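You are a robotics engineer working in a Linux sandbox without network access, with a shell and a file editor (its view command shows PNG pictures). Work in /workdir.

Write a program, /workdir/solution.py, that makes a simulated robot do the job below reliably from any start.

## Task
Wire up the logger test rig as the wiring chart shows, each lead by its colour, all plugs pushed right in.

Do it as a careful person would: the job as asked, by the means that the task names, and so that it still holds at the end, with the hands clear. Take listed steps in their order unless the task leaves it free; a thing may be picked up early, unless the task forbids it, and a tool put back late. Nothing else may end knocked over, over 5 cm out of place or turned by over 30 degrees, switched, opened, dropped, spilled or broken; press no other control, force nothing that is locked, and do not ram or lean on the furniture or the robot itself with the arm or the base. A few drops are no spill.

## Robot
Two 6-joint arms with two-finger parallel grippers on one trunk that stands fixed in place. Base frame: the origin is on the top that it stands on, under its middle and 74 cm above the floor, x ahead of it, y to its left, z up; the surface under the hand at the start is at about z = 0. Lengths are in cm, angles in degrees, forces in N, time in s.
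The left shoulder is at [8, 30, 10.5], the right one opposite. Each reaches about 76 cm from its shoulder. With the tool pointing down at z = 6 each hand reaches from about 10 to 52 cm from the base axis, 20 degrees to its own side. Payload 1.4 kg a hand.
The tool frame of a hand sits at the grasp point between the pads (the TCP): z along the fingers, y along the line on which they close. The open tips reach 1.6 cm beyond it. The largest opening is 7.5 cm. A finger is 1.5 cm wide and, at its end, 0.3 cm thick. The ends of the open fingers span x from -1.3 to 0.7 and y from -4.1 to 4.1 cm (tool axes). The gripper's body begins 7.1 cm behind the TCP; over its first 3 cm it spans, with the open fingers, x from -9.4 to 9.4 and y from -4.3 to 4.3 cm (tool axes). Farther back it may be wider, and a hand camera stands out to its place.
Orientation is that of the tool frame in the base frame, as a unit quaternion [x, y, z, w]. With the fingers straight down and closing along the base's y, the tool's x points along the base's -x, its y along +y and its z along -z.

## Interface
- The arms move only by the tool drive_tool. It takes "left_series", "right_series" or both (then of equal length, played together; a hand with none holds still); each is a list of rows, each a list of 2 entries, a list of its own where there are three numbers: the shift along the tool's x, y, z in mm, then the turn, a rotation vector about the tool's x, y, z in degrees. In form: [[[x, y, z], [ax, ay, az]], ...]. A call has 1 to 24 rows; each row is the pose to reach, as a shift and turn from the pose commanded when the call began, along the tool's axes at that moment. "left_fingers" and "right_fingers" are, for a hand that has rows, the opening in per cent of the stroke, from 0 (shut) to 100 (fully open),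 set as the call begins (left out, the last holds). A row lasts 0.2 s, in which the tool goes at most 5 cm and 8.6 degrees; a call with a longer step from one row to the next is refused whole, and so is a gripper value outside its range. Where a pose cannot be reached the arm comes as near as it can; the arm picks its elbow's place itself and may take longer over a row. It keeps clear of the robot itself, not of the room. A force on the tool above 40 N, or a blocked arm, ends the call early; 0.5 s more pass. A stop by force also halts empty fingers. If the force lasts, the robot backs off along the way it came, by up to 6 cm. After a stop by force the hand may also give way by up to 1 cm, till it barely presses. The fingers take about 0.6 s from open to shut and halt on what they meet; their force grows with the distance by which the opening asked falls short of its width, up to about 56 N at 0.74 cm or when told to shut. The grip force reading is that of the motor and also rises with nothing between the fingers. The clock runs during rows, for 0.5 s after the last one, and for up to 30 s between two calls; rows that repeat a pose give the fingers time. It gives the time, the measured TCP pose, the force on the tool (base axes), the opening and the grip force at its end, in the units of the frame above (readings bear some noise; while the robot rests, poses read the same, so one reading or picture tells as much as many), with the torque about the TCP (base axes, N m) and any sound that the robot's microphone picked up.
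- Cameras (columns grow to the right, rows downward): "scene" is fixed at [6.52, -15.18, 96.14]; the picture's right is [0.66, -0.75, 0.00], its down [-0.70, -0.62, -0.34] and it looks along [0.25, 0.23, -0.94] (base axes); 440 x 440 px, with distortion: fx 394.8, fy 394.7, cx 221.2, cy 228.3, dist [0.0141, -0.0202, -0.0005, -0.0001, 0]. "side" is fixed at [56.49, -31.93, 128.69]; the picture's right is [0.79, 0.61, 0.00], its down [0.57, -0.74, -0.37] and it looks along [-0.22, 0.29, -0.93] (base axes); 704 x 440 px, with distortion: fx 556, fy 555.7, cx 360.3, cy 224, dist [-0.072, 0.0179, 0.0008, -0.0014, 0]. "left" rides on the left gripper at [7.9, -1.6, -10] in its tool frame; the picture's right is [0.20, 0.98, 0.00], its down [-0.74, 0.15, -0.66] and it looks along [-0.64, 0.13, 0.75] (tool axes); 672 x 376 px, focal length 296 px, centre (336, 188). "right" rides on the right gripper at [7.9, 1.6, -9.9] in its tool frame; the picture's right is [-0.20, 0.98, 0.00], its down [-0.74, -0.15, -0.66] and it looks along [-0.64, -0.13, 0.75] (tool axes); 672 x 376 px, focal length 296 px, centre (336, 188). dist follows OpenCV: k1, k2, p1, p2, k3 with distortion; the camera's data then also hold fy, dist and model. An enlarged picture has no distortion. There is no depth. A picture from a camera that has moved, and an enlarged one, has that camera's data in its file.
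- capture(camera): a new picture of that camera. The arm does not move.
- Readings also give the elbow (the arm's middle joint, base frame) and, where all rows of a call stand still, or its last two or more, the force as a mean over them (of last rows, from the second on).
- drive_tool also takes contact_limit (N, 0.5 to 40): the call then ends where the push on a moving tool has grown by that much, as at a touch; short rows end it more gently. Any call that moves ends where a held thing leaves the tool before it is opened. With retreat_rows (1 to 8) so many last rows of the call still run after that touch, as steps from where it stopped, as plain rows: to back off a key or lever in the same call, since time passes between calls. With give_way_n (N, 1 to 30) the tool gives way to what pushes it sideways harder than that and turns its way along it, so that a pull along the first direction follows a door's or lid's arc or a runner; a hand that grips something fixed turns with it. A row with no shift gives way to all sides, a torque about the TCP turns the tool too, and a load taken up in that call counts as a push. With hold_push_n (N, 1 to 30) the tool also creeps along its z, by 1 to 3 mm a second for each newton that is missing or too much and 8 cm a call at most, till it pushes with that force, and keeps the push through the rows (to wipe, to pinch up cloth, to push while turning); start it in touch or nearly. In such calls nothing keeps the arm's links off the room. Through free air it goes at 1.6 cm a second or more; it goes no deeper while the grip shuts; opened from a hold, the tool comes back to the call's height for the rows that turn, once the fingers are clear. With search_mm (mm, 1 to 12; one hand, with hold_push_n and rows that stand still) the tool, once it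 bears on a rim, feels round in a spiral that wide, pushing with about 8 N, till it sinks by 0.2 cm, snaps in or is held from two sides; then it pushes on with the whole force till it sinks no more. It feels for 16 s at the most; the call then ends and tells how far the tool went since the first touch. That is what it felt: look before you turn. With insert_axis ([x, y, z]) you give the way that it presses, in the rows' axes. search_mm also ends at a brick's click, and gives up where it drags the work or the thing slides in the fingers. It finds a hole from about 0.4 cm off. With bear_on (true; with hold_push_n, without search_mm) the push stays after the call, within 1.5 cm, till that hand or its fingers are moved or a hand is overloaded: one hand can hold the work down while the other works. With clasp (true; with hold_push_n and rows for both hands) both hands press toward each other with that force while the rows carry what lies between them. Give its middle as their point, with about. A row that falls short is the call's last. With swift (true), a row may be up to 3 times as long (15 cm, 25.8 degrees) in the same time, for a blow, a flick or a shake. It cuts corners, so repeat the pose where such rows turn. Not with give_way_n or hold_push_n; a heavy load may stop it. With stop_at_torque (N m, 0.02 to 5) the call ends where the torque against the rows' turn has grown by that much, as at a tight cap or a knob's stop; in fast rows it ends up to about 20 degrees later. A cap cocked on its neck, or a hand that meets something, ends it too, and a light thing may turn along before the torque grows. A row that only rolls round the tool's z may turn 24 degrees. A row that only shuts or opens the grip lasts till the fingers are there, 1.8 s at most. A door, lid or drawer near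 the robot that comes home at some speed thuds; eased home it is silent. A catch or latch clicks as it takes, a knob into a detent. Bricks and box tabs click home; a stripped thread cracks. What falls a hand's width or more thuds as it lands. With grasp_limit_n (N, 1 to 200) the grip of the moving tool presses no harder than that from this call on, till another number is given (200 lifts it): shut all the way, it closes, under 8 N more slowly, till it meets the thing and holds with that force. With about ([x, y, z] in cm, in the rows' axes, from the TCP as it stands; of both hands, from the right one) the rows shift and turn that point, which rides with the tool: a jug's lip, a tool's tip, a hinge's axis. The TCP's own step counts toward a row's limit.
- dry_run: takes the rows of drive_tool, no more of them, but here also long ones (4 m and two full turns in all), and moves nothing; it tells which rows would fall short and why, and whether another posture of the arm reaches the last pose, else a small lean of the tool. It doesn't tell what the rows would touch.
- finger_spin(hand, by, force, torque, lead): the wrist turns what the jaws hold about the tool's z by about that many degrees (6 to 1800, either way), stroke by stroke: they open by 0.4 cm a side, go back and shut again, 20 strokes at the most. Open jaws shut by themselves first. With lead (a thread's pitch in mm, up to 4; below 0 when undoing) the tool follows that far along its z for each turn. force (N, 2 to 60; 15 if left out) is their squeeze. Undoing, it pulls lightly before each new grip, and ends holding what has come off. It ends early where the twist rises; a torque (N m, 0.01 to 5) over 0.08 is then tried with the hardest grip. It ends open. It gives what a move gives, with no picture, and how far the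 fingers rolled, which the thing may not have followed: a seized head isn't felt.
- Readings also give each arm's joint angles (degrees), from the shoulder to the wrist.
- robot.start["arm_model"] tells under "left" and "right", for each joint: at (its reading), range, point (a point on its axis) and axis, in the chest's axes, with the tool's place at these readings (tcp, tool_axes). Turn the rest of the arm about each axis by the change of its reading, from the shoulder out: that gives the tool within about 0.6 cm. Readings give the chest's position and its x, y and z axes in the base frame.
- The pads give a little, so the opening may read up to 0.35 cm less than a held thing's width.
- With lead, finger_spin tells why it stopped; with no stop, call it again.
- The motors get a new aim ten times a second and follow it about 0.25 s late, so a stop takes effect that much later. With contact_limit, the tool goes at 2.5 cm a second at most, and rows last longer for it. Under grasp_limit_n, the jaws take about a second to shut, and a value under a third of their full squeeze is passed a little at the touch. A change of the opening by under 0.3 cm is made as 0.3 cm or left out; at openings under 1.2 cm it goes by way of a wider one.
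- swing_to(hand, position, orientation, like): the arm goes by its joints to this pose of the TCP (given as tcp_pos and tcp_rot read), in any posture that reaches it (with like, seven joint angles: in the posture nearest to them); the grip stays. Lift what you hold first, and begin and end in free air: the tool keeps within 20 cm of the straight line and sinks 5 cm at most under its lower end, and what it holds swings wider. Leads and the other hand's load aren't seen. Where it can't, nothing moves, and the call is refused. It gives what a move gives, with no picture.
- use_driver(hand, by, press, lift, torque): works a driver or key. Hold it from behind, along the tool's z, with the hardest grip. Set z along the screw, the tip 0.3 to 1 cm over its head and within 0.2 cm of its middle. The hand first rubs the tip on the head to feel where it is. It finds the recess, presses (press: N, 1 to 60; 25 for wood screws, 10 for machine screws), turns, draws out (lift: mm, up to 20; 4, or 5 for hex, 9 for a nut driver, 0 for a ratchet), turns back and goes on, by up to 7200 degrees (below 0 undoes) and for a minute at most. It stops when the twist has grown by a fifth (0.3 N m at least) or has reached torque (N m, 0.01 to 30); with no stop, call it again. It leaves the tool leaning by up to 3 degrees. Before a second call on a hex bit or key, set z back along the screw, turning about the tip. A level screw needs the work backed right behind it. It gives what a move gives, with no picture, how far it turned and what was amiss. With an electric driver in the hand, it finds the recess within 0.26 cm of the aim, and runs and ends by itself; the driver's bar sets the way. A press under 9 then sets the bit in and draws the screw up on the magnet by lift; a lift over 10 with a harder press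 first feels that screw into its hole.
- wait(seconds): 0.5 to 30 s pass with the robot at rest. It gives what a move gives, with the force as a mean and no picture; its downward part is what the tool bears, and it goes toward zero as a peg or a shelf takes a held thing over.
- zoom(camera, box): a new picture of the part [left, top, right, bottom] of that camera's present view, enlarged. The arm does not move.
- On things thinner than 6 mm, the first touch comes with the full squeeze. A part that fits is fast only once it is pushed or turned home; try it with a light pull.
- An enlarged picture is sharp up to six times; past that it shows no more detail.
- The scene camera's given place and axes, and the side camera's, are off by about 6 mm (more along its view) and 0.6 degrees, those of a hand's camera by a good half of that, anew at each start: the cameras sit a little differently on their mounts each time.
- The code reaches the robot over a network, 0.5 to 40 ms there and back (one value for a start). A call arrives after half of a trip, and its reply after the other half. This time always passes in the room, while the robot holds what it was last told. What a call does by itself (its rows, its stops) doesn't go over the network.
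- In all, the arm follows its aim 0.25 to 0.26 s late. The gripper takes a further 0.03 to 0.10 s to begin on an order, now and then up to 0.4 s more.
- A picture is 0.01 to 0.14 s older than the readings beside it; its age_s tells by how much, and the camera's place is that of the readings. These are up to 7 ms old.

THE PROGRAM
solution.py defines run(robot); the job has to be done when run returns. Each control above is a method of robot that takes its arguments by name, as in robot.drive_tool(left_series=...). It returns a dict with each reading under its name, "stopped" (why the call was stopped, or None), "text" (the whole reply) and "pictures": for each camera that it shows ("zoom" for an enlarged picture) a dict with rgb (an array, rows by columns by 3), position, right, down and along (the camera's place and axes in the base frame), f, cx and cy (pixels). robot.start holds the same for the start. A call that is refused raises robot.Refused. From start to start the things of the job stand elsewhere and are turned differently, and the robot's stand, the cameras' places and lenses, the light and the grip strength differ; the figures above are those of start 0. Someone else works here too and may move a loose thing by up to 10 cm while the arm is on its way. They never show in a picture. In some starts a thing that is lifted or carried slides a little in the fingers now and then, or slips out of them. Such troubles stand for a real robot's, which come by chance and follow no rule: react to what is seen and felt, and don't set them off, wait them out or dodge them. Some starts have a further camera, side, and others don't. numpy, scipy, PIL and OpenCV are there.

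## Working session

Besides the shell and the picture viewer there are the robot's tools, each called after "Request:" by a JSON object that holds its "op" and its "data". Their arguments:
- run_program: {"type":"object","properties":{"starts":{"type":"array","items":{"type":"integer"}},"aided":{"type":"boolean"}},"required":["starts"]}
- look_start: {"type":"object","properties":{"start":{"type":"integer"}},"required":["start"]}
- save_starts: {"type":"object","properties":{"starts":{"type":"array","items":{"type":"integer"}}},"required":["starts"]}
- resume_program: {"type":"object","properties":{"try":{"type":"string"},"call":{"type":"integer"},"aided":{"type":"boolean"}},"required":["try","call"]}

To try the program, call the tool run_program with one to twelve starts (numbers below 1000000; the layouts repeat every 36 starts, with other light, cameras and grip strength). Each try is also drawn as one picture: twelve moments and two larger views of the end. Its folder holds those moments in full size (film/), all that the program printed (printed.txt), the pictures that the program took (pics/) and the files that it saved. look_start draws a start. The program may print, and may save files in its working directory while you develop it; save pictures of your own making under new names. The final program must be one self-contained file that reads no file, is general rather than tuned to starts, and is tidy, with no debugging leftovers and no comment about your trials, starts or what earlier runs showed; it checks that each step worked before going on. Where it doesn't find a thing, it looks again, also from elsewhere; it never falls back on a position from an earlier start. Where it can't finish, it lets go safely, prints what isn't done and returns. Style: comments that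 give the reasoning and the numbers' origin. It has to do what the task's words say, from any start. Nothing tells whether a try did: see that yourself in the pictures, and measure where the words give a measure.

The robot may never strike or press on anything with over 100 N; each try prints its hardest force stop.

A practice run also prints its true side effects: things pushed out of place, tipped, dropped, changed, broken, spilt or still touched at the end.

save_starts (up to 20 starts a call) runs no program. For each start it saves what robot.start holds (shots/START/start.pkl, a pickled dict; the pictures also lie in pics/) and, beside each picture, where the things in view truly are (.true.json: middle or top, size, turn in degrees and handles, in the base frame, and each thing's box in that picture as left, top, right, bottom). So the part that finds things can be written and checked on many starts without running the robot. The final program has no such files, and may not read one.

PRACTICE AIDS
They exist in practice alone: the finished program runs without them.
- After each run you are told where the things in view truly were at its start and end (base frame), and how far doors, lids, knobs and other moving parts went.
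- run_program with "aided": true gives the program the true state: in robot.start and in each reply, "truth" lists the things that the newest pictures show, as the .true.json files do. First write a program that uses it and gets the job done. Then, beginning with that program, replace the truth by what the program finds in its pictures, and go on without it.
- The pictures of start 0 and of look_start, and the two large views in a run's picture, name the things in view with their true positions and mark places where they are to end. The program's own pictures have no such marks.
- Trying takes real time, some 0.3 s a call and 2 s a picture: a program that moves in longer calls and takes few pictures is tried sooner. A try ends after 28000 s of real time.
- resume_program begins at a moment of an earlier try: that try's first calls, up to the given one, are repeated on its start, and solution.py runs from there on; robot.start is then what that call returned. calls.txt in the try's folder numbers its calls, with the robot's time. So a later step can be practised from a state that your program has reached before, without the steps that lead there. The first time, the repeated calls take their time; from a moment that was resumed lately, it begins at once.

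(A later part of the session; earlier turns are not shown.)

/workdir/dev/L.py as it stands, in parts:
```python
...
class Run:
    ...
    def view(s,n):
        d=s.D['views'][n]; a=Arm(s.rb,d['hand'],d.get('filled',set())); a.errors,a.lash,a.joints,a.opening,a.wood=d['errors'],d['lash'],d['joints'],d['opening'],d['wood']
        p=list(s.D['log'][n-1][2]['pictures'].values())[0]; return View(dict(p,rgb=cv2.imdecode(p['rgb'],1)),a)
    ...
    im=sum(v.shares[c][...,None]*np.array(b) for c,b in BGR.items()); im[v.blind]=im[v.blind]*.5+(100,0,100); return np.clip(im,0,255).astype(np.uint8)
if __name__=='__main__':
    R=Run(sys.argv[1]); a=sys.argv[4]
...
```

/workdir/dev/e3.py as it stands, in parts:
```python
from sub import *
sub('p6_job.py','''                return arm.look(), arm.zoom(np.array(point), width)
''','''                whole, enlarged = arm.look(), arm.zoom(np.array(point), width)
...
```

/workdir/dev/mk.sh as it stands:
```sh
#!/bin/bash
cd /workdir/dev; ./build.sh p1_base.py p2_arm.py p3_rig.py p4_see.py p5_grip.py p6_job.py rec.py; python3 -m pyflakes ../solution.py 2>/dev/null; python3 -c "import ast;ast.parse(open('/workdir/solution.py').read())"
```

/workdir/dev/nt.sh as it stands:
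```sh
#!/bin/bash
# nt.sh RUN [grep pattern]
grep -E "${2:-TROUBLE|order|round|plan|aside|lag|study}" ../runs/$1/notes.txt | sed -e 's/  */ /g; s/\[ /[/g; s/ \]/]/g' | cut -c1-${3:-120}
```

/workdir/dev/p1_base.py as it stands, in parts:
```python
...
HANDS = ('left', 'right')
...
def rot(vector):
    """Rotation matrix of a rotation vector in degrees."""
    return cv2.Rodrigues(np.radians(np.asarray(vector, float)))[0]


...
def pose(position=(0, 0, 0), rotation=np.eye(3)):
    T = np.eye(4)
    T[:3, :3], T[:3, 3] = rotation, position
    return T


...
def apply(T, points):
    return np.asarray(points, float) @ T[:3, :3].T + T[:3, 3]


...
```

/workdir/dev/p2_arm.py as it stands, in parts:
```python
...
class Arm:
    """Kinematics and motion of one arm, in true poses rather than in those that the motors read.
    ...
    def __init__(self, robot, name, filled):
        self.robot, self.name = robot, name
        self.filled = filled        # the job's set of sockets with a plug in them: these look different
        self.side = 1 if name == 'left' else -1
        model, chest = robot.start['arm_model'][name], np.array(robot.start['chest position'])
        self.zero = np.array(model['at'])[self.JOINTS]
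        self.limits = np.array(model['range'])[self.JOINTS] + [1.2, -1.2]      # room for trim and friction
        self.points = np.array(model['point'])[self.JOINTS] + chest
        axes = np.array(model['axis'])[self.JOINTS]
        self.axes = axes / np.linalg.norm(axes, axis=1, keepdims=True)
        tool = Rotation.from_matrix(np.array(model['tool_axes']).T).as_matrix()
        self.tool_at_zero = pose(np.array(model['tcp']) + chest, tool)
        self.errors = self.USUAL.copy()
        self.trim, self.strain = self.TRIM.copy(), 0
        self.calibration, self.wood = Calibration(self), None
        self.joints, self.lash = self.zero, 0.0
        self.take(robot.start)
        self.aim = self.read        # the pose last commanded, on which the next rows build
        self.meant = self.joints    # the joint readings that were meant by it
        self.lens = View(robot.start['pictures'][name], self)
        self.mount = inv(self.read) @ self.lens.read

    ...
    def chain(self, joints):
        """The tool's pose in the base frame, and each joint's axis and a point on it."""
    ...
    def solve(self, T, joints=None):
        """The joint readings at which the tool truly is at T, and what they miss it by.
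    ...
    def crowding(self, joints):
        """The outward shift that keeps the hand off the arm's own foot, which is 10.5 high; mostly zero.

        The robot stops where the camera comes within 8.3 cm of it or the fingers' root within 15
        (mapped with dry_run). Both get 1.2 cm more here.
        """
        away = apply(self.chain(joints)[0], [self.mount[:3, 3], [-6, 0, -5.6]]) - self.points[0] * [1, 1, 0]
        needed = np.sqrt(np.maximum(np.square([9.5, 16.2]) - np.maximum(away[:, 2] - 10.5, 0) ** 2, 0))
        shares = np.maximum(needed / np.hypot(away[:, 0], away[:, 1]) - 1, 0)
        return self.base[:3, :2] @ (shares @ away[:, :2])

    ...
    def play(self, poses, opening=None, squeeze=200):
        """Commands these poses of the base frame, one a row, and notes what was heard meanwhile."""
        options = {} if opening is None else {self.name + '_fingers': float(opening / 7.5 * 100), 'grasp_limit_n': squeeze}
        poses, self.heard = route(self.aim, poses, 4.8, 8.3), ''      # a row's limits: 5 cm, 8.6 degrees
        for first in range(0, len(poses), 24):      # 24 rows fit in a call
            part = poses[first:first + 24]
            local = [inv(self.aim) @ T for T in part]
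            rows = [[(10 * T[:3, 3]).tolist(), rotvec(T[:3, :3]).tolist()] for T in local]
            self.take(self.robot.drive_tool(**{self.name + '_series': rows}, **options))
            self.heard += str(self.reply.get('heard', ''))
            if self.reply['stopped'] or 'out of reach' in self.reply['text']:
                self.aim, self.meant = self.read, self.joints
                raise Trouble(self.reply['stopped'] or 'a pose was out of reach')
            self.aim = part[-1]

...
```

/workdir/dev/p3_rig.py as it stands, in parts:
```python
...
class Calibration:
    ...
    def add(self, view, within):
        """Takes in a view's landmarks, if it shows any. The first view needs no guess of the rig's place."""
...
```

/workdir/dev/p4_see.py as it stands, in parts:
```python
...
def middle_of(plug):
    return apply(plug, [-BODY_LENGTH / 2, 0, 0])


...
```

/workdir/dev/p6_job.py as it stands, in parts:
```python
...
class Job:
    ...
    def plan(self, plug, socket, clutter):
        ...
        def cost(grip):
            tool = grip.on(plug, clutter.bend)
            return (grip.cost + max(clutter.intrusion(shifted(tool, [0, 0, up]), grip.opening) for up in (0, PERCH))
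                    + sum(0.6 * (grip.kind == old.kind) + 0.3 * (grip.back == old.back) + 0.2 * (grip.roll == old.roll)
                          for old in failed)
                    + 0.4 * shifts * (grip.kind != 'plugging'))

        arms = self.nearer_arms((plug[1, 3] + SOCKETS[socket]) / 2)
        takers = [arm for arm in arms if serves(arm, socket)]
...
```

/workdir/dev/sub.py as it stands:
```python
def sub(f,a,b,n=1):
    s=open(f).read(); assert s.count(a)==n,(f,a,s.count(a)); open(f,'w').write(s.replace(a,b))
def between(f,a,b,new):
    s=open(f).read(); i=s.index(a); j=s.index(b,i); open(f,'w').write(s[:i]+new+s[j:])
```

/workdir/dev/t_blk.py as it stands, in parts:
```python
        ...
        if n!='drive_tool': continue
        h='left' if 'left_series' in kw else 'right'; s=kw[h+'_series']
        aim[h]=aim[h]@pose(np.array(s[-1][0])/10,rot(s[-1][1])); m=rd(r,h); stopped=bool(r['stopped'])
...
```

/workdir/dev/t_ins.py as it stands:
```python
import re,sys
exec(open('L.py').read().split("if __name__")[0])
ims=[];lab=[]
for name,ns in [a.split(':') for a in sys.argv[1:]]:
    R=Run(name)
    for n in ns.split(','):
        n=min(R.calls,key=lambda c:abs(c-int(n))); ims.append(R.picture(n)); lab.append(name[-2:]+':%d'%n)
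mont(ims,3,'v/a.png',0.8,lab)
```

View /workdir/dev/v/a.png

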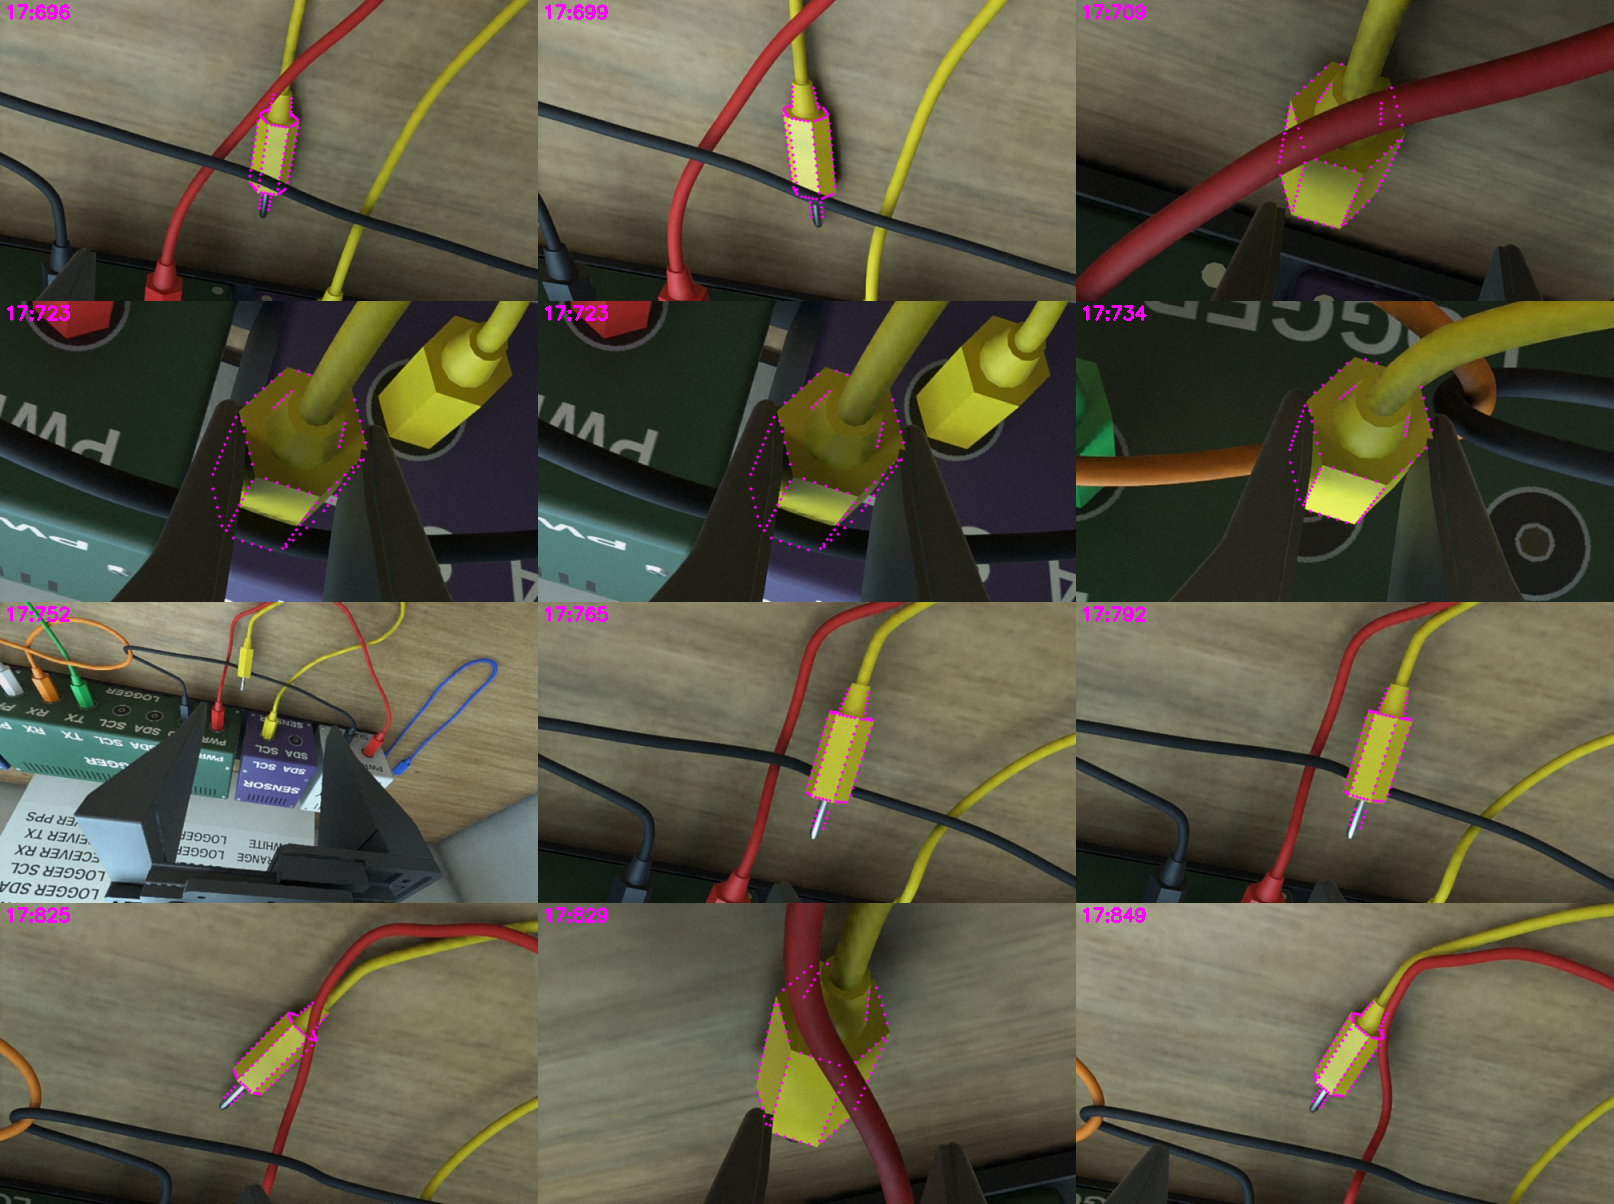

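```bash
cd /workdir/dev && f(){ awk -v a=$2 -v b=$3 '$1>=a && $1<=b' ../runs/$1/notes.txt | sed -e 's/  */ /g; s/\[ /[/g; s/ \]/]/g' | cut -c1-130; echo; }; f 028_start32 515 660 | grep -v "way\|find"; python3 - <<'E'
import pickle
D=pickle.load(open('../runs/028_start32/log.pkl','rb'))
for i,(n,k,r) in enumerate(D['log']):
    if isinstance(r,str): print(i+1,r[:200])
    elif 'out of reach' in r['text']: print(i+1,r['text'][:330].replace('\n',' '),r['left_joint angles'],r['left_tcp_pos'])
E
```

```text
515 push (6, 3, 1, 0) [1.24 -0.02 0.09] 
520 inspect SENSOR SCL 1.32 0.79 1.00
535 study red [-10.17 22.04 0.6] -10.73 0.02 0.93 1.00
535 plan LOGGER PWR left plugging [35. 1.8 0. 0. 2.6] 0 cost 0.00 0.00
537 TROUBLE red a pose was out of reach
554 study red [-10.16 22.03 0.59] -10.76 0.02 0.93 1.00
554 plan LOGGER PWR left plugging [35. 2.1 0. -8. 2.6] 0 cost 0.80 1.10
556 TROUBLE red a pose was out of reach
573 study red [-10.15 22.04 0.57] -10.70 0.02 0.92 1.00
573 plan LOGGER PWR left body [20. 1.2 0. 14. 2.6] 0 cost 1.60 1.70
577 perch 0.98 1.00 [-0.01 -0.02 0.06 -0.36 0.29 -0.43]
581 closed 1.19 [-0.05 -0.1 0.06] 0
581 aside [-10.15 19.04 0.6] 0.00 0.39
602 study red [-10.06 19.1 0.58] -8.13 0.02 0.92 1.00
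602 plan LOGGER PWR left plugging [35. 1.8 0. 0. 2.6] 0 cost 0.00 0.00
604 TROUBLE red a pose was out of reach
621 study red [-10.05 19.1 0.59] -8.07 0.02 0.94 1.00
621 plan LOGGER PWR left plugging [35. 1.8 0. 8. 2.6] 0 cost 1.00 1.10
623 TROUBLE red a pose was out of reach
641 study red [-10.06 19.1 0.59] -8.15 0.02 0.93 1.00
641 plan LOGGER PWR left plugging [35. 2.1 15. -8. 3.12] 0 cost 1.65 2.00
645 perch 0.99 1.00 [-0.03 -0.05 0. -0.04 0.22 -0.43]
648 closed 1.08 [0.25 -0.07 0.1] 0
654 grip 0.93 [0.25 0.16 0.3 -0. -4.19 0.02]
654 room 0.53 0

537 time_s: 580.6 left_tcp_pos: [26.18, 34.17, 7.98] left_tcp_rot: [0.112, 0.94, -0.022, 0.322] left_force: [-0.5, 0.5, 0.8] left_ft_torque: [-0.03, 0.01, -0.01] left_width: 0.0 left_gripper_force: 37.3 left_joint angles: [-21.0, -39.3, 0.0, 145.1, 41.0, 71.2, -29.0] left_elbow: [-7.69, 24.68, 30.91] left hand out of reach, approach [-21.0, -39.3, 0.0, 145.1, 41.0, 71.2, -29.0] [26.18, 34.17, 7.98]
556 time_s: 598.1 left_tcp_pos: [25.92, 34.01, 7.52] left_tcp_rot: [0.09, 0.942, -0.088, 0.312] left_force: [0.0, 0.3, 0.4] left_ft_torque: [-0.02, 0.01, -0.02] left_width: 0.0 left_gripper_force: 37.3 left_joint angles: [-27.3, -34.1, 0.0, 143.5, 43.5, 62.7, -31.5] left_elbow: [-5.39, 24.11, 32.4] left hand out of reach, approached [-27.3, -34.1, 0.0, 143.5, 43.5, 62.7, -31.5] [25.92, 34.01, 7.52]
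604 time_s: 645.7 left_tcp_pos: [27.8, 28.21, 8.51] left_tcp_rot: [0.083, 0.943, -0.026, 0.32] left_force: [-0.6, -0.5, 1.3] left_ft_torque: [-0.02, 0.02, -0.01] left_width: 0.0 left_gripper_force: 40.7 left_joint angles: [2.7, -38.4, 0.0, 144.3, 36.9, 85.7, -6.0] left_elbow: [-8.4, 30.68, 31.2] left hand out of reach, approached as [2.7, -38.4, 0.0, 144.3, 36.9, 85.7, -6.0] [27.8, 28.21, 8.51]
623 time_s: 662.7 left_tcp_pos: [27.81, 27.92, 8.55] left_tcp_rot: [0.101, 0.94, 0.04, 0.324] left_force: [-0.9, 0.1, 0.2] left_ft_torque: [0.01, 0.06, 0.03] left_width: 0.0 left_gripper_force: 39.6 left_joint angles: [12.0, -38.6, 0.0, 144.7, 36.4, 97.8, -3.0] left_elbow: [-8.2, 32.99, 31.11] left hand out of reach, approached as f [12.0, -38.6, 0.0, 144.7, 36.4, 97.8, -3.0] [27.81, 27.92, 8.55]
625 time_s: 664.8 left_tcp_pos: [27.79, 27.9, 8.47] left_tcp_rot: [0.102, 0.94, 0.039, 0.324] left_force: [0.4, 0.4, 1.7] left_ft_torque: [0.0, 0.01, 0.02] left_width: 2.3 left_gripper_force: 0.2 left_joint angles: [12.1, -38.5, 0.0, 144.7, 36.4, 97.9, -3.0] left_elbow: [-8.09, 33.01, 31.2] left hand out of reach, approached as far  [12.1, -38.5, 0.0, 144.7, 36.4, 97.9, -3.0] [27.79, 27.9, 8.47]
```

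```bash
cd /workdir/dev && cat > t_oor.py <<'E'
import re,sys
exec(open('L.py').read().split("if __name__")[0])
R=Run('028_start32'); D=R.D
for n in (537,556,604,623):
    name,k,r=D['log'][n-1]; t=r['text']; print(n,t[t.index('left hand out'):][:420].replace('\n',' '))
    v=R.view(max(c for c in R.calls if c<n)); a=v.arm
    j=np.array(r['left_joint angles'])[Arm.JOINTS]; T=a.chain(j)[0]
    print(len(k['left_series']),'cam',apply(T,a.mount[:3,3])-a.points[0]*[1,1,0],'root',apply(T,[-6,0,-5.6])-a.points[0]*[1,1,0],a.crowding(j),a.points[0])
E
python3 t_oor.py; grep -l "out of reach" ../runs/02[5-8]_*/notes.txt
```

```text
537 left hand out of reach, approached as far as the arm can: row 5 (row 5: the arm would meet the robot's body; short by 0.5 cm and 0.0 degrees) right_tcp_pos: [27.75, -35.58, 16.99] right_tcp_rot: [-0.022, 0.994, 0.025, 0.104] right_force: [-1.3, -0.1, -0.5] right_ft_torque: [-0.01, -0.02, -0.03] right_width: 7.49 right_gripper_force: 0.2 right_joint angles: [-15.5, -10.0, 0.0, 102.5, 76.9, 83.9, -17.6] right_elbow: [3
11 cam [ 7.87  5.26 10.96] root [21.41  3.62 16.08] [0.02 0.01 0.  ] [ 5.99 30.01  6.41]
556 left hand out of reach, approached as far as the arm can: row 6 (row 6: the arm would meet the robot's body; short by 1.1 cm and 0.0 degrees) right_tcp_pos: [27.75, -35.58, 16.99] right_tcp_rot: [-0.022, 0.994, 0.025, 0.104] right_force: [0.5, -0.1, -0.3] right_ft_torque: [-0.02, -0.03, 0.03] right_width: 7.49 right_gripper_force: 0.0 right_joint angles: [-15.5, -10.0, 0.0, 102.5, 76.9, 83.9, -17.6] right_elbow: [3.4
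11 cam [ 7.75  5.51 10.74] root [21.48  4.55 15.53] [0. 0. 0.] [ 5.99 30.01  6.41]
604 left hand out of reach, approached as far as the arm can: row 4 (row 4: the arm would meet the robot's body; short by 0.9 cm and 0.0 degrees) right_tcp_pos: [27.75, -35.58, 16.98] right_tcp_rot: [-0.022, 0.994, 0.025, 0.103] right_force: [0.1, 0.2, 0.4] right_ft_torque: [-0.03, -0.03, -0.02] right_width: 7.49 right_gripper_force: 0.1 right_joint angles: [-15.5, -10.0, 0.0, 102.5, 76.9, 83.9, -17.6] right_elbow: [3.49
9 cam [ 9.47 -1.29 11.52] root [23.12 -2.09 16.57] [0. 0. 0.] [ 5.99 30.01  6.41]
623 left hand out of reach, approached as far as the arm can: row 4 (row 4: the arm would meet the robot's body; short by 0.9 cm and 0.0 degrees) right_tcp_pos: [27.74, -35.58, 16.98] right_tcp_rot: [-0.022, 0.994, 0.025, 0.103] right_force: [0.3, 0.2, 0.0] right_ft_torque: [-0.03, 0.02, 0.02] right_width: 7.49 right_gripper_force: 0.0 right_joint angles: [-15.5, -10.0, 0.0, 102.5, 76.9, 83.9, -17.6] right_elbow: [3.49, 
9 cam [ 9.42 -2.05 11.3 ] root [22.95 -3.44 16.53] [0. 0. 0.] [ 5.99 30.01  6.41]
../runs/028_start32/notes.txt
```

```bash
cd /workdir/dev && grep -l dry_run *.py; cat build.sh; for f in $(grep -l "robot.dry_run" x*.py | tail -1); do cat $f; done; ls ../runs/02[0-2]*
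```

```text
p2_arm.py
x11.py
#!/bin/bash
cd /workdir/dev; cat "$@" > ../solution.py

def run(robot):
    import pickle
    rng=np.random.default_rng(0); out=[]
    for name in HANDS:
        arm=Arm(robot,name,set()); arm.errors=np.zeros(21); n=0
        while n<350:
            T=pose([rng.uniform(14,31),arm.side*rng.uniform(12,42),rng.uniform(1.5,13)],rot([0,0,rng.uniform(-60,60)])@rot([rng.uniform(-24,24),0,0])@tool_axes(0,rng.uniform(5,45)))
            j,miss=arm.solve(T,arm.zero)
            if miss>0.05 or min((j-arm.limits[:,0]).min(),(arm.limits[:,1]-j).min())<2: continue
            c=apply(T,arm.mount[:3,3])-arm.points[0]*[1,1,0]
            if not 5<np.hypot(np.hypot(*c[:2]),max(c[2]-11,0))<16: continue
            L=inv(arm.aim)@T
            r=robot.dry_run(**{name+'_series':[[(10*L[:3,3]).tolist(),rotvec(L[:3,:3]).tolist()]]})
            if n<4: print(r)
            out.append((name,T,j,r['text'])); n+=1
    pickle.dump((robot.start,out),open('dry.pkl','wb'))
../runs/020_start0:
calls.txt
film
film.png
log.pkl
notes.txt
pics
printed.txt
solution.py

../runs/020_start6:
calls.txt
film
film.png
log.pkl
notes.txt
pics
printed.txt
solution.py

../runs/021_start0:
calls.txt
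film
film.png
log.pkl
notes.txt
pics
printed.txt
solution.py

../runs/021_start26:
calls.txt
film
film.png
log.pkl
notes.txt
pics
printed.txt
solution.py

../runs/022_start26:
calls.txt
film
film.png
log.pkl
notes.txt
pics
printed.txt
solution.py
```

```bash
cd /workdir/dev && find .. -name dry.pkl; cat > t_dry.py <<'E'
import re,sys
exec(open('L.py').read().split("if __name__")[0])
start,out=pickle.load(open(glob.glob('../runs/*/dry.pkl')[-1],'rb'))
rb=types.SimpleNamespace(start=start); A={n:Arm(rb,n,set()) for n in HANDS}
for a in A.values(): a.errors=np.zeros(21)
print(collections.Counter(re.sub(r'[\d.]+','#',t)[:150] for _,_,_,t in out).most_common(4))
rows=[]
for n,T,j,t in out:
    a=A[n]; c=apply(T,a.mount[:3,3]); sh=a.chain(j)[2][1]
    rows.append((("robot's body" in t),a.crowding(j).any(),np.linalg.norm(c-sh),c[2],np.hypot(*(c-a.points[0])[:2]),*j,a.side))
rows=np.array(rows,float); print(rows[:,0].mean(),rows[:,1].mean())
print(rows[(rows[:,0]>0)&(rows[:,1]==0)][:20].round(1))
E
python3 t_dry.py
```

```text
../runs/024_start3/dry.pkl
[('every row is in reach', 508), ("left hand would fall short: row # (row #: the arm would meet the robot's body; short by # cm and # degrees; no clear posture reaches the last pose fro", 92), ("right hand would fall short: row # (row #: the arm would meet the robot's body; short by # cm and # degrees; no clear posture reaches the last pose fr", 91), ("right hand would fall short: row # (row #: the arm would meet the robot's body; short by # cm and # degrees; another posture of the arm reaches the la", 5)]
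0.2742857142857143 0.3914285714285714
[[  1.    0.   10.4   6.3  11.4  79.7 -25.9 149.7  37.4 118.4  32.4   1. ]
 [  1.    0.   11.3   5.7  12.2  58.4 -25.6 151.2  24.3 115.8  16.8  -1. ]
 [  1.    0.    9.5  20.    1.  -12.5 -37.7 130.6  76.7  98.1  -3.1  -1. ]
 [  1.    0.   11.3   5.6  11.7  25.6 -49.5 163.1  26.8 100.2  33.8  -1. ]]
```

```bash
cd /workdir/dev && cat > t_oor.py <<'E'
import re,sys
exec(open('L.py').read().split("if __name__")[0])
R=Run('028_start32'); D=R.D
aim=None
for n,(name,k,r) in enumerate(D['log'],1):
    if name=='swing_to' and k['hand']=='left': aim=pose(k['position'],Rotation.from_quat(k['orientation']).as_matrix())
    if name=='drive_tool' and 'left_series' in k and aim is not None:
        P=[aim@pose(np.array(s)/10,rot(w)) for s,w in k['left_series']]; aim=P[-1]
        if r['stopped'] or 'out of reach' in r['text']: aim=pose(r['left_tcp_pos'],Rotation.from_quat(r['left_tcp_rot']).as_matrix())
        if n in (537,556,604,623,643):
            a=R.view(max(c for c in R.calls if c<n)).arm; a.errors=np.zeros(21); a.lash=0; print(n,'mount',a.mount[:3,3])
            for T in P[:8]:
                j=a.solve(T,a.zero)[0]; c=apply(T,a.mount[:3,3])-a.points[0]*[1,1,0]; print('  ',T[:3,3],c,'%.2f'%np.hypot(*c[:2]),j.round())
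E
python3 t_oor.py
```

```text
537 mount [ 7.84 -1.62 -9.85]
   [24.52 35.42 10.28] [ 6.27  6.46 13.37] 9.00 [-28. -41. 140.  50.  68. -35.]
   [25.09 35.15  9.53] [ 6.84  6.19 12.61] 9.22 [-26. -40. 141.  47.  69. -33.]
   [25.6  34.79  8.78] [ 7.34  5.83 11.86] 9.37 [-24. -39. 143.  44.  70. -31.]
   [26.04 34.35  8.03] [ 7.78  5.38 11.11] 9.46 [-22. -39. 145.  42.  71. -29.]
   [26.4  33.85  7.28] [ 8.14  4.88 10.35] 9.49 [-19. -38. 146.  39.  72. -27.]
   [26.68 33.32  6.52] [8.42 4.35 9.6 ] 9.48 [-17. -38. 148.  36.  73. -25.]
   [26.92 32.79  5.77] [8.66 3.82 8.84] 9.46 [-15. -38. 150.  34.  74. -23.]
   [27.12 32.26  5.02] [8.85 3.29 8.09] 9.45 [-13. -37. 151.  31.  76. -22.]
556 mount [ 7.84 -1.62 -9.85]
   [24.08 35.57 10.39] [ 5.91  7.08 13.63] 9.23 [-36. -35. 137.  55.  59. -40.]
   [24.46 35.15  9.89] [ 6.25  6.63 12.98] 9.11 [-33. -36. 139.  52.  60. -38.]
   [24.96 34.85  8.91] [ 6.79  6.36 12.12] 9.30 [-32. -35. 140.  49.  61. -36.]
   [25.43 34.48  8.16] [ 7.25  5.99 11.37] 9.41 [-30. -35. 142.  46.  62. -34.]
   [25.82 34.05  7.42] [ 7.65  5.56 10.62] 9.46 [-28. -35. 144.  43.  63. -32.]
   [26.15 33.57  6.67] [7.97 5.08 9.87] 9.45 [-25. -34. 146.  40.  64. -30.]
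   [26.44 33.08  5.92] [8.26 4.59 9.12] 9.45 [-23. -34. 147.  38.  64. -28.]
   [26.69 32.58  5.17] [8.51 4.09 8.36] 9.44 [-22. -34. 149.  35.  65. -26.]
604 mount [ 7.84 -1.62 -9.85]
   [27.86 27.92 10.41] [ 9.56 -1.38 13.45] 9.66 [  3. -38. 140.  41.  86.  -6.]
   [27.87 28.08  9.75] [ 9.53 -1.32 12.61] 9.63 [  3. -39. 142.  39.  86.  -6.]
   [27.87 28.15  8.65] [ 9.55 -1.31 11.61] 9.64 [  3. -39. 144.  37.  86.  -6.]
   [27.85 28.18  7.59] [ 9.55 -1.3  10.63] 9.64 [  3. -38. 146.  35.  86.  -6.]
   [27.85 28.21  6.65] [ 9.54 -1.3   9.69] 9.63 [  3. -38. 148.  32.  86.  -6.]
   [27.84 28.23  5.71] [ 9.54 -1.29  8.75] 9.62 [  3. -37. 150.  30.  86.  -6.]
   [27.83 28.26  4.77] [ 9.53 -1.29  7.81] 9.62 [  3. -37. 152.  27.  86.  -6.]
   [27.83 28.28  3.83] [ 9.52 -1.29  6.87] 9.61 [  3. -36. 154.  25.  86.  -6.]
623 mount [ 7.84 -1.62 -9.85]
   [27.81 27.91 10.47] [ 9.46 -2.   13.34] 9.67 [ 12. -38. 140.  41.  98.  -3.]
   [27.82 27.94  9.75] [ 9.43 -2.02 12.48] 9.65 [ 12. -39. 142.  39.  98.  -3.]
   [27.81 27.97  8.63] [ 9.45 -2.03 11.47] 9.66 [ 12. -38. 144.  37.  98.  -3.]
   [27.79 28.    7.61] [ 9.44 -2.04 10.5 ] 9.66 [ 12. -38. 146.  35.  98.  -3.]
   [27.78 28.02  6.67] [ 9.43 -2.04  9.56] 9.65 [ 12. -38. 148.  32.  98.  -3.]
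   [27.78 28.04  5.73] [ 9.43 -2.04  8.62] 9.64 [ 12. -37. 150.  30.  98.  -3.]
   [27.77 28.06  4.79] [ 9.42 -2.03  7.68] 9.63 [ 12. -37. 152.  27.  98.  -3.]
   [27.76 28.08  3.85] [ 9.41 -2.03  6.73] 9.62 [ 12. -36. 154.  25.  98.  -3.]
643 mount [ 7.84 -1.62 -9.85]
   [23.76 24.67 10.68] [ 5.7  -7.35 14.07] 9.30 [ 17. -48. 142.  49.  96.  22.]
   [24.18 25.1   9.93] [ 6.12 -6.93 13.3 ] 9.24 [ 14. -48. 144.  46.  94.  20.]
   [24.63 25.48  9.18] [ 6.57 -6.56 12.53] 9.28 [ 12. -47. 146.  44.  93.  18.]
   [25.14 25.83  8.43] [ 7.07 -6.22 11.77] 9.42 [ 10. -46. 147.  41.  92.  17.]
   [25.57 26.25  7.68] [ 7.5  -5.81 11.  ] 9.49 [  8. -45. 149.  39.  91.  15.]
   [25.93 26.73  6.92] [ 7.86 -5.34 10.23] 9.50 [  6. -44. 150.  36.  90.  13.]
   [26.24 27.22  6.17] [ 8.17 -4.86  9.46] 9.51 [  4. -43. 152.  34.  89.  12.]
   [26.65 27.64  5.41] [ 8.58 -4.45  8.69] 9.67 [  2. -42. 153.  31.  88.  10.]
```

```bash
cd /workdir/dev && cat >> t_dry.py <<'E'
import mont as M
img=np.full((700,1400,3),255,np.uint8)
for n,T,j,t in out:
    a=A[n]; c=apply(T,a.mount[:3,3])-a.points[0]*[1,1,0]; c=rot([0,0,-(j[0]-0)])@c; bad="robot's body" in t
    root=apply(T,[-6,0,-5.6])-a.points[0]*[1,1,0]
    if np.hypot(*root[:2])<16: continue
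    col=(0,0,255) if bad else (0,160,0)
    if 7<c[2]<14: cv2.circle(img,(int(350+c[1]*a.side*22),int(500-c[0]*28)),4,col,-1 if a.side>0 else 1)
    cv2.circle(img,(int(750+np.hypot(*c[:2])*35),int(680-c[2]*25)),4,col,-1 if a.side>0 else 1)
for (x,y,z,h) in((8.14,4.88,10.35,-19),(7.97,5.08,9.87,-25),(9.55,-1.3,10.63,3),(9.44,-2.04,10.5,12)):
    c=rot([0,0,-h])@[x,y,z]; cv2.circle(img,(int(350+c[1]*22),int(500-c[0]*28)),7,(255,0,0),2); cv2.circle(img,(int(750+np.hypot(*c[:2])*35),int(680-c[2]*25)),7,(255,0,0),2)
cv2.drawMarker(img,(350,500),(0,0,0)); 
for r in(5,10): cv2.line(img,(750+35*r,0),(750+35*r,700),(200,200,200))
for z in(5,10,15,20): cv2.line(img,(750,680-25*z),(1400,680-25*z),(200,200,200))
cv2.imwrite('v/a.png',img)
E
python3 t_dry.py >/dev/null
```

```text
(no output)
```

View /workdir/dev/v/a.png

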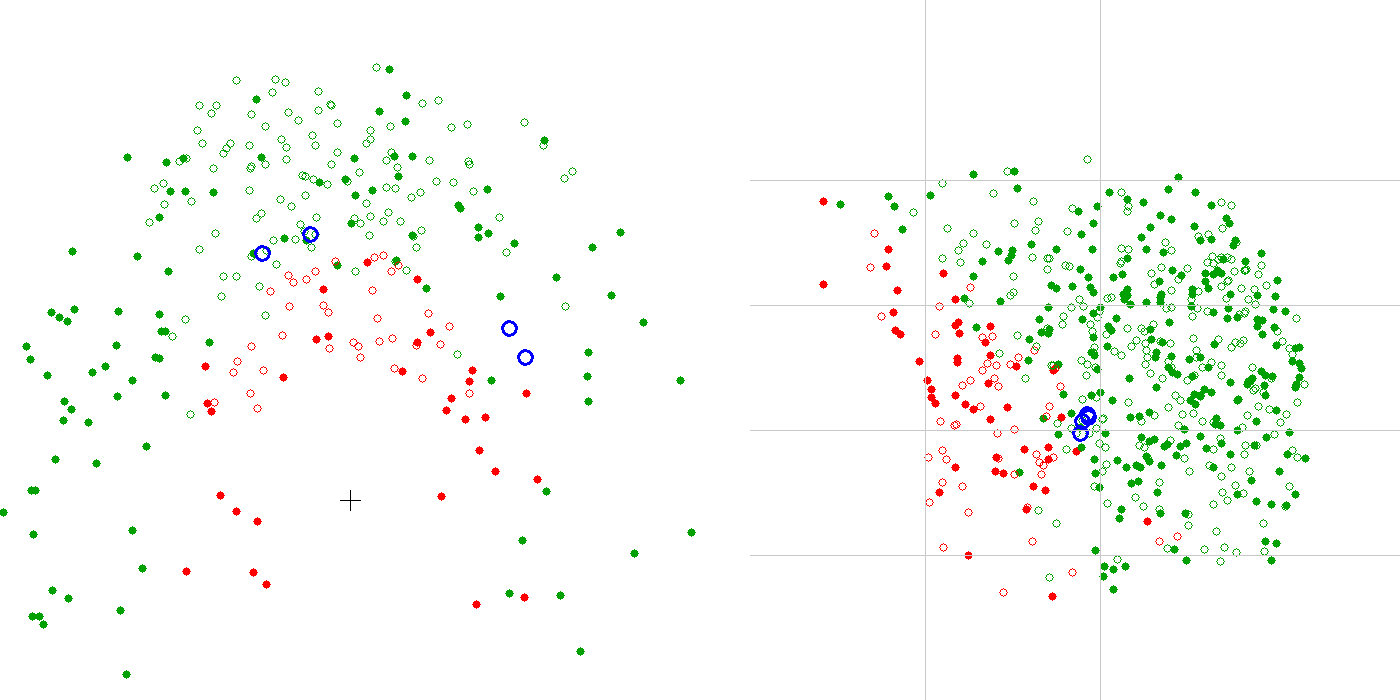

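```bash
cd /workdir/dev && cat > e4.py <<'E'
from sub import *
sub('p2_arm.py','''        self.trim, self.strain = self.TRIM.copy(), 0
''','''        self.trim, self.strain, self.margin = self.TRIM.copy(), 0, 0
''')
sub('p2_arm.py','''        The robot stops where the camera comes within 8.3 cm of it or the fingers' root within 15
        (mapped with dry_run). Both get 1.2 cm more here.
''','''        The robot stops where the camera comes within 9.7 cm of it or the fingers' root within 15.5.
        Both get 0.7 cm more here, and more again each time the robot stops all the same.
''')
sub('p2_arm.py','''np.square([9.5, 16.2])''','''np.square(np.add([10.4, 16.2], self.margin))''')
sub('p2_arm.py','''                self.aim, self.meant = self.read, self.joints
''','''                self.aim, self.meant = self.read, self.joints
                self.margin = min(self.margin + 0.5 * ("robot's body" in self.reply['text']), 2)
''')
sub('p6_job.py','''                    + 0.4 * shifts * (grip.kind != 'plugging'))
''','''                    + 0.4 * shifts * (grip.kind != 'plugging')
                    + 3 * (grip.kind == 'cable' and middle_of(plug)[2] > 1.2))       # its cable is not on the bench
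''')
E
python3 e4.py; ./nt.sh 028_start17 "plan|aside|places" 150 | head -14; python3 t_ins.py 028_start17:28,95,200,255,310,372,410,460,490
```

```text
31 places {'red': [[-10.0, 22.0], [-10.0, 25.0]], 'black': [[-9.0, 9.0], [-8.0, 7.0]], 'blue': [[7.0, 38.0], [7.0, 34.0]], 'yellow': [[-5.0, 17.0], [-
46 plan LOGGER RX right plugging [35. 1.8 0. 0. 2.6] 0 cost 0.00 0.00
101 plan LOGGER TX right plugging [35. 1.8 0. 0. 2.6] -2 cost 0.00 0.00
175 plan RECEIVER RX right plugging [35. 1.8 0. 0. 2.6] 0 cost 0.00 0.00
225 plan RECEIVER PPS right plugging [35. 1.8 0. 0. 2.6] 0 cost 0.00 0.00
281 plan LOGGER PPS right plugging [35. 1.8 0. 8. 2.6] 0 cost 0.13 0.59
330 plan RECEIVER TX right plugging [35. 1.8 0. 0. 2.6] 0 cost 0.00 0.00
393 plan SUPPLY GND right cable [35. 5. 0. 12. 2.05] 0 cost 1.80 2.77
401 aside [-14.88 6.78 0.6] 0.00 0.70
426 plan LOGGER PWR left plugging [35. 1.8 0. -16. 2.05] 0 cost 0.45 0.95
480 plan SUPPLY PWR left plugging [35. 1.8 0. 0. 2.6] 2 cost 0.00 0.00
534 plan LOGGER GND right plugging [35. 1.8 0. 0. 2.6] -2 cost 0.00 0.00
596 plan SENSOR SCL left plugging [35. 1.8 0. 0. 2.6] 0 cost 0.00 0.00
649 plan SUPPLY GND left plugging [35. 1.8 0. 0. 2.6] 16 cost 0.00 0.00
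```

View /workdir/dev/v/a.png

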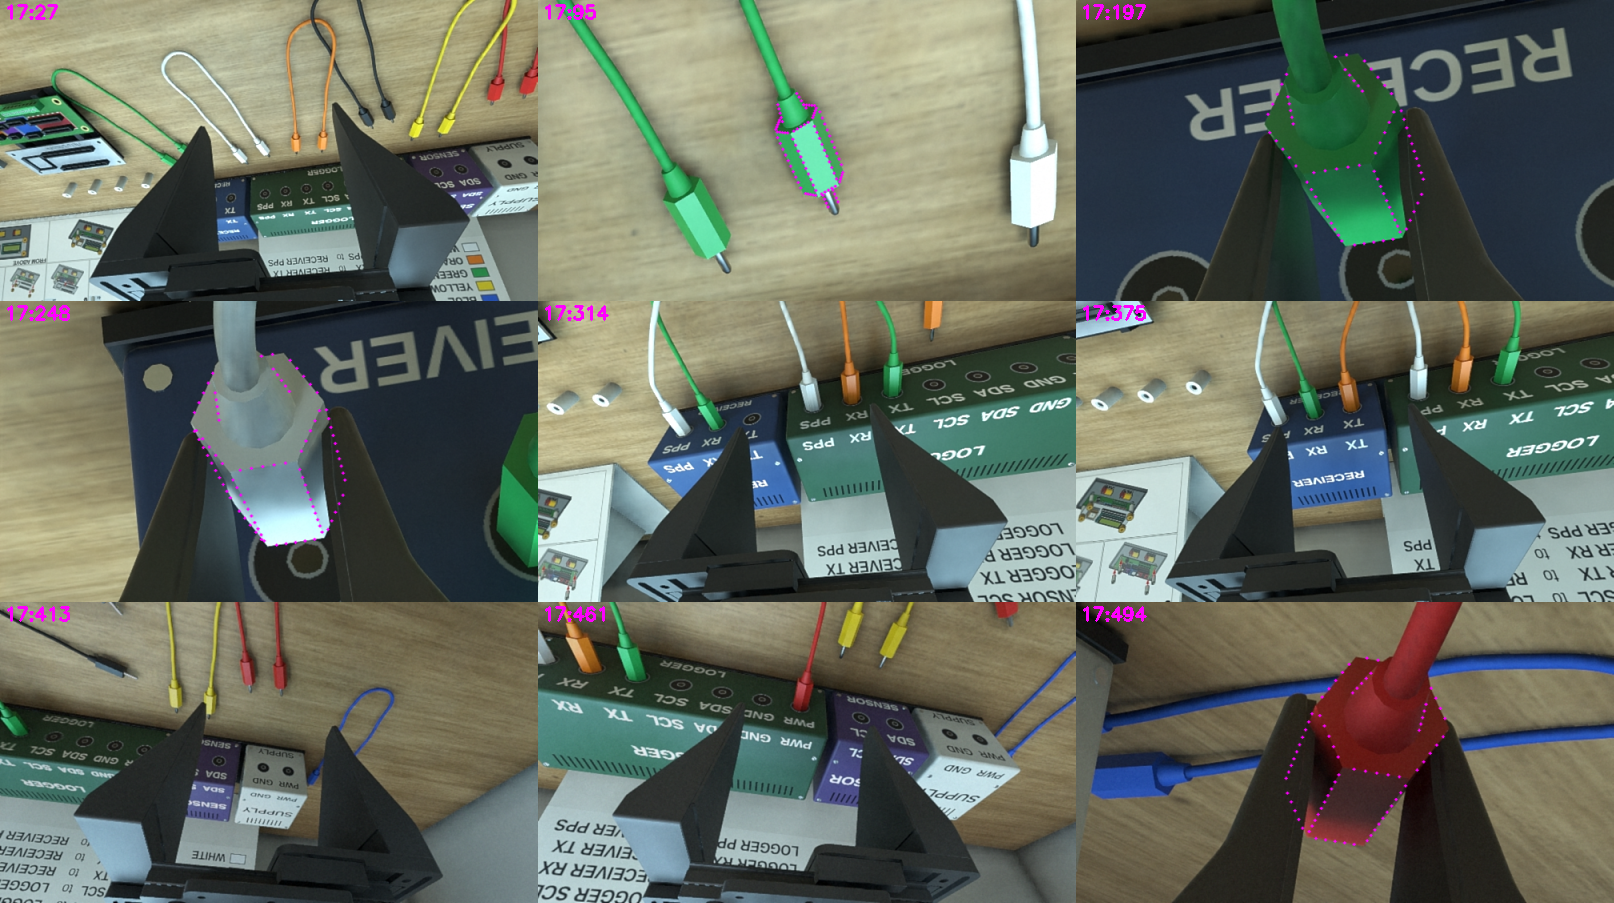

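```bash
cd /workdir/dev && ./mk.sh
```

```text
(no output)
```

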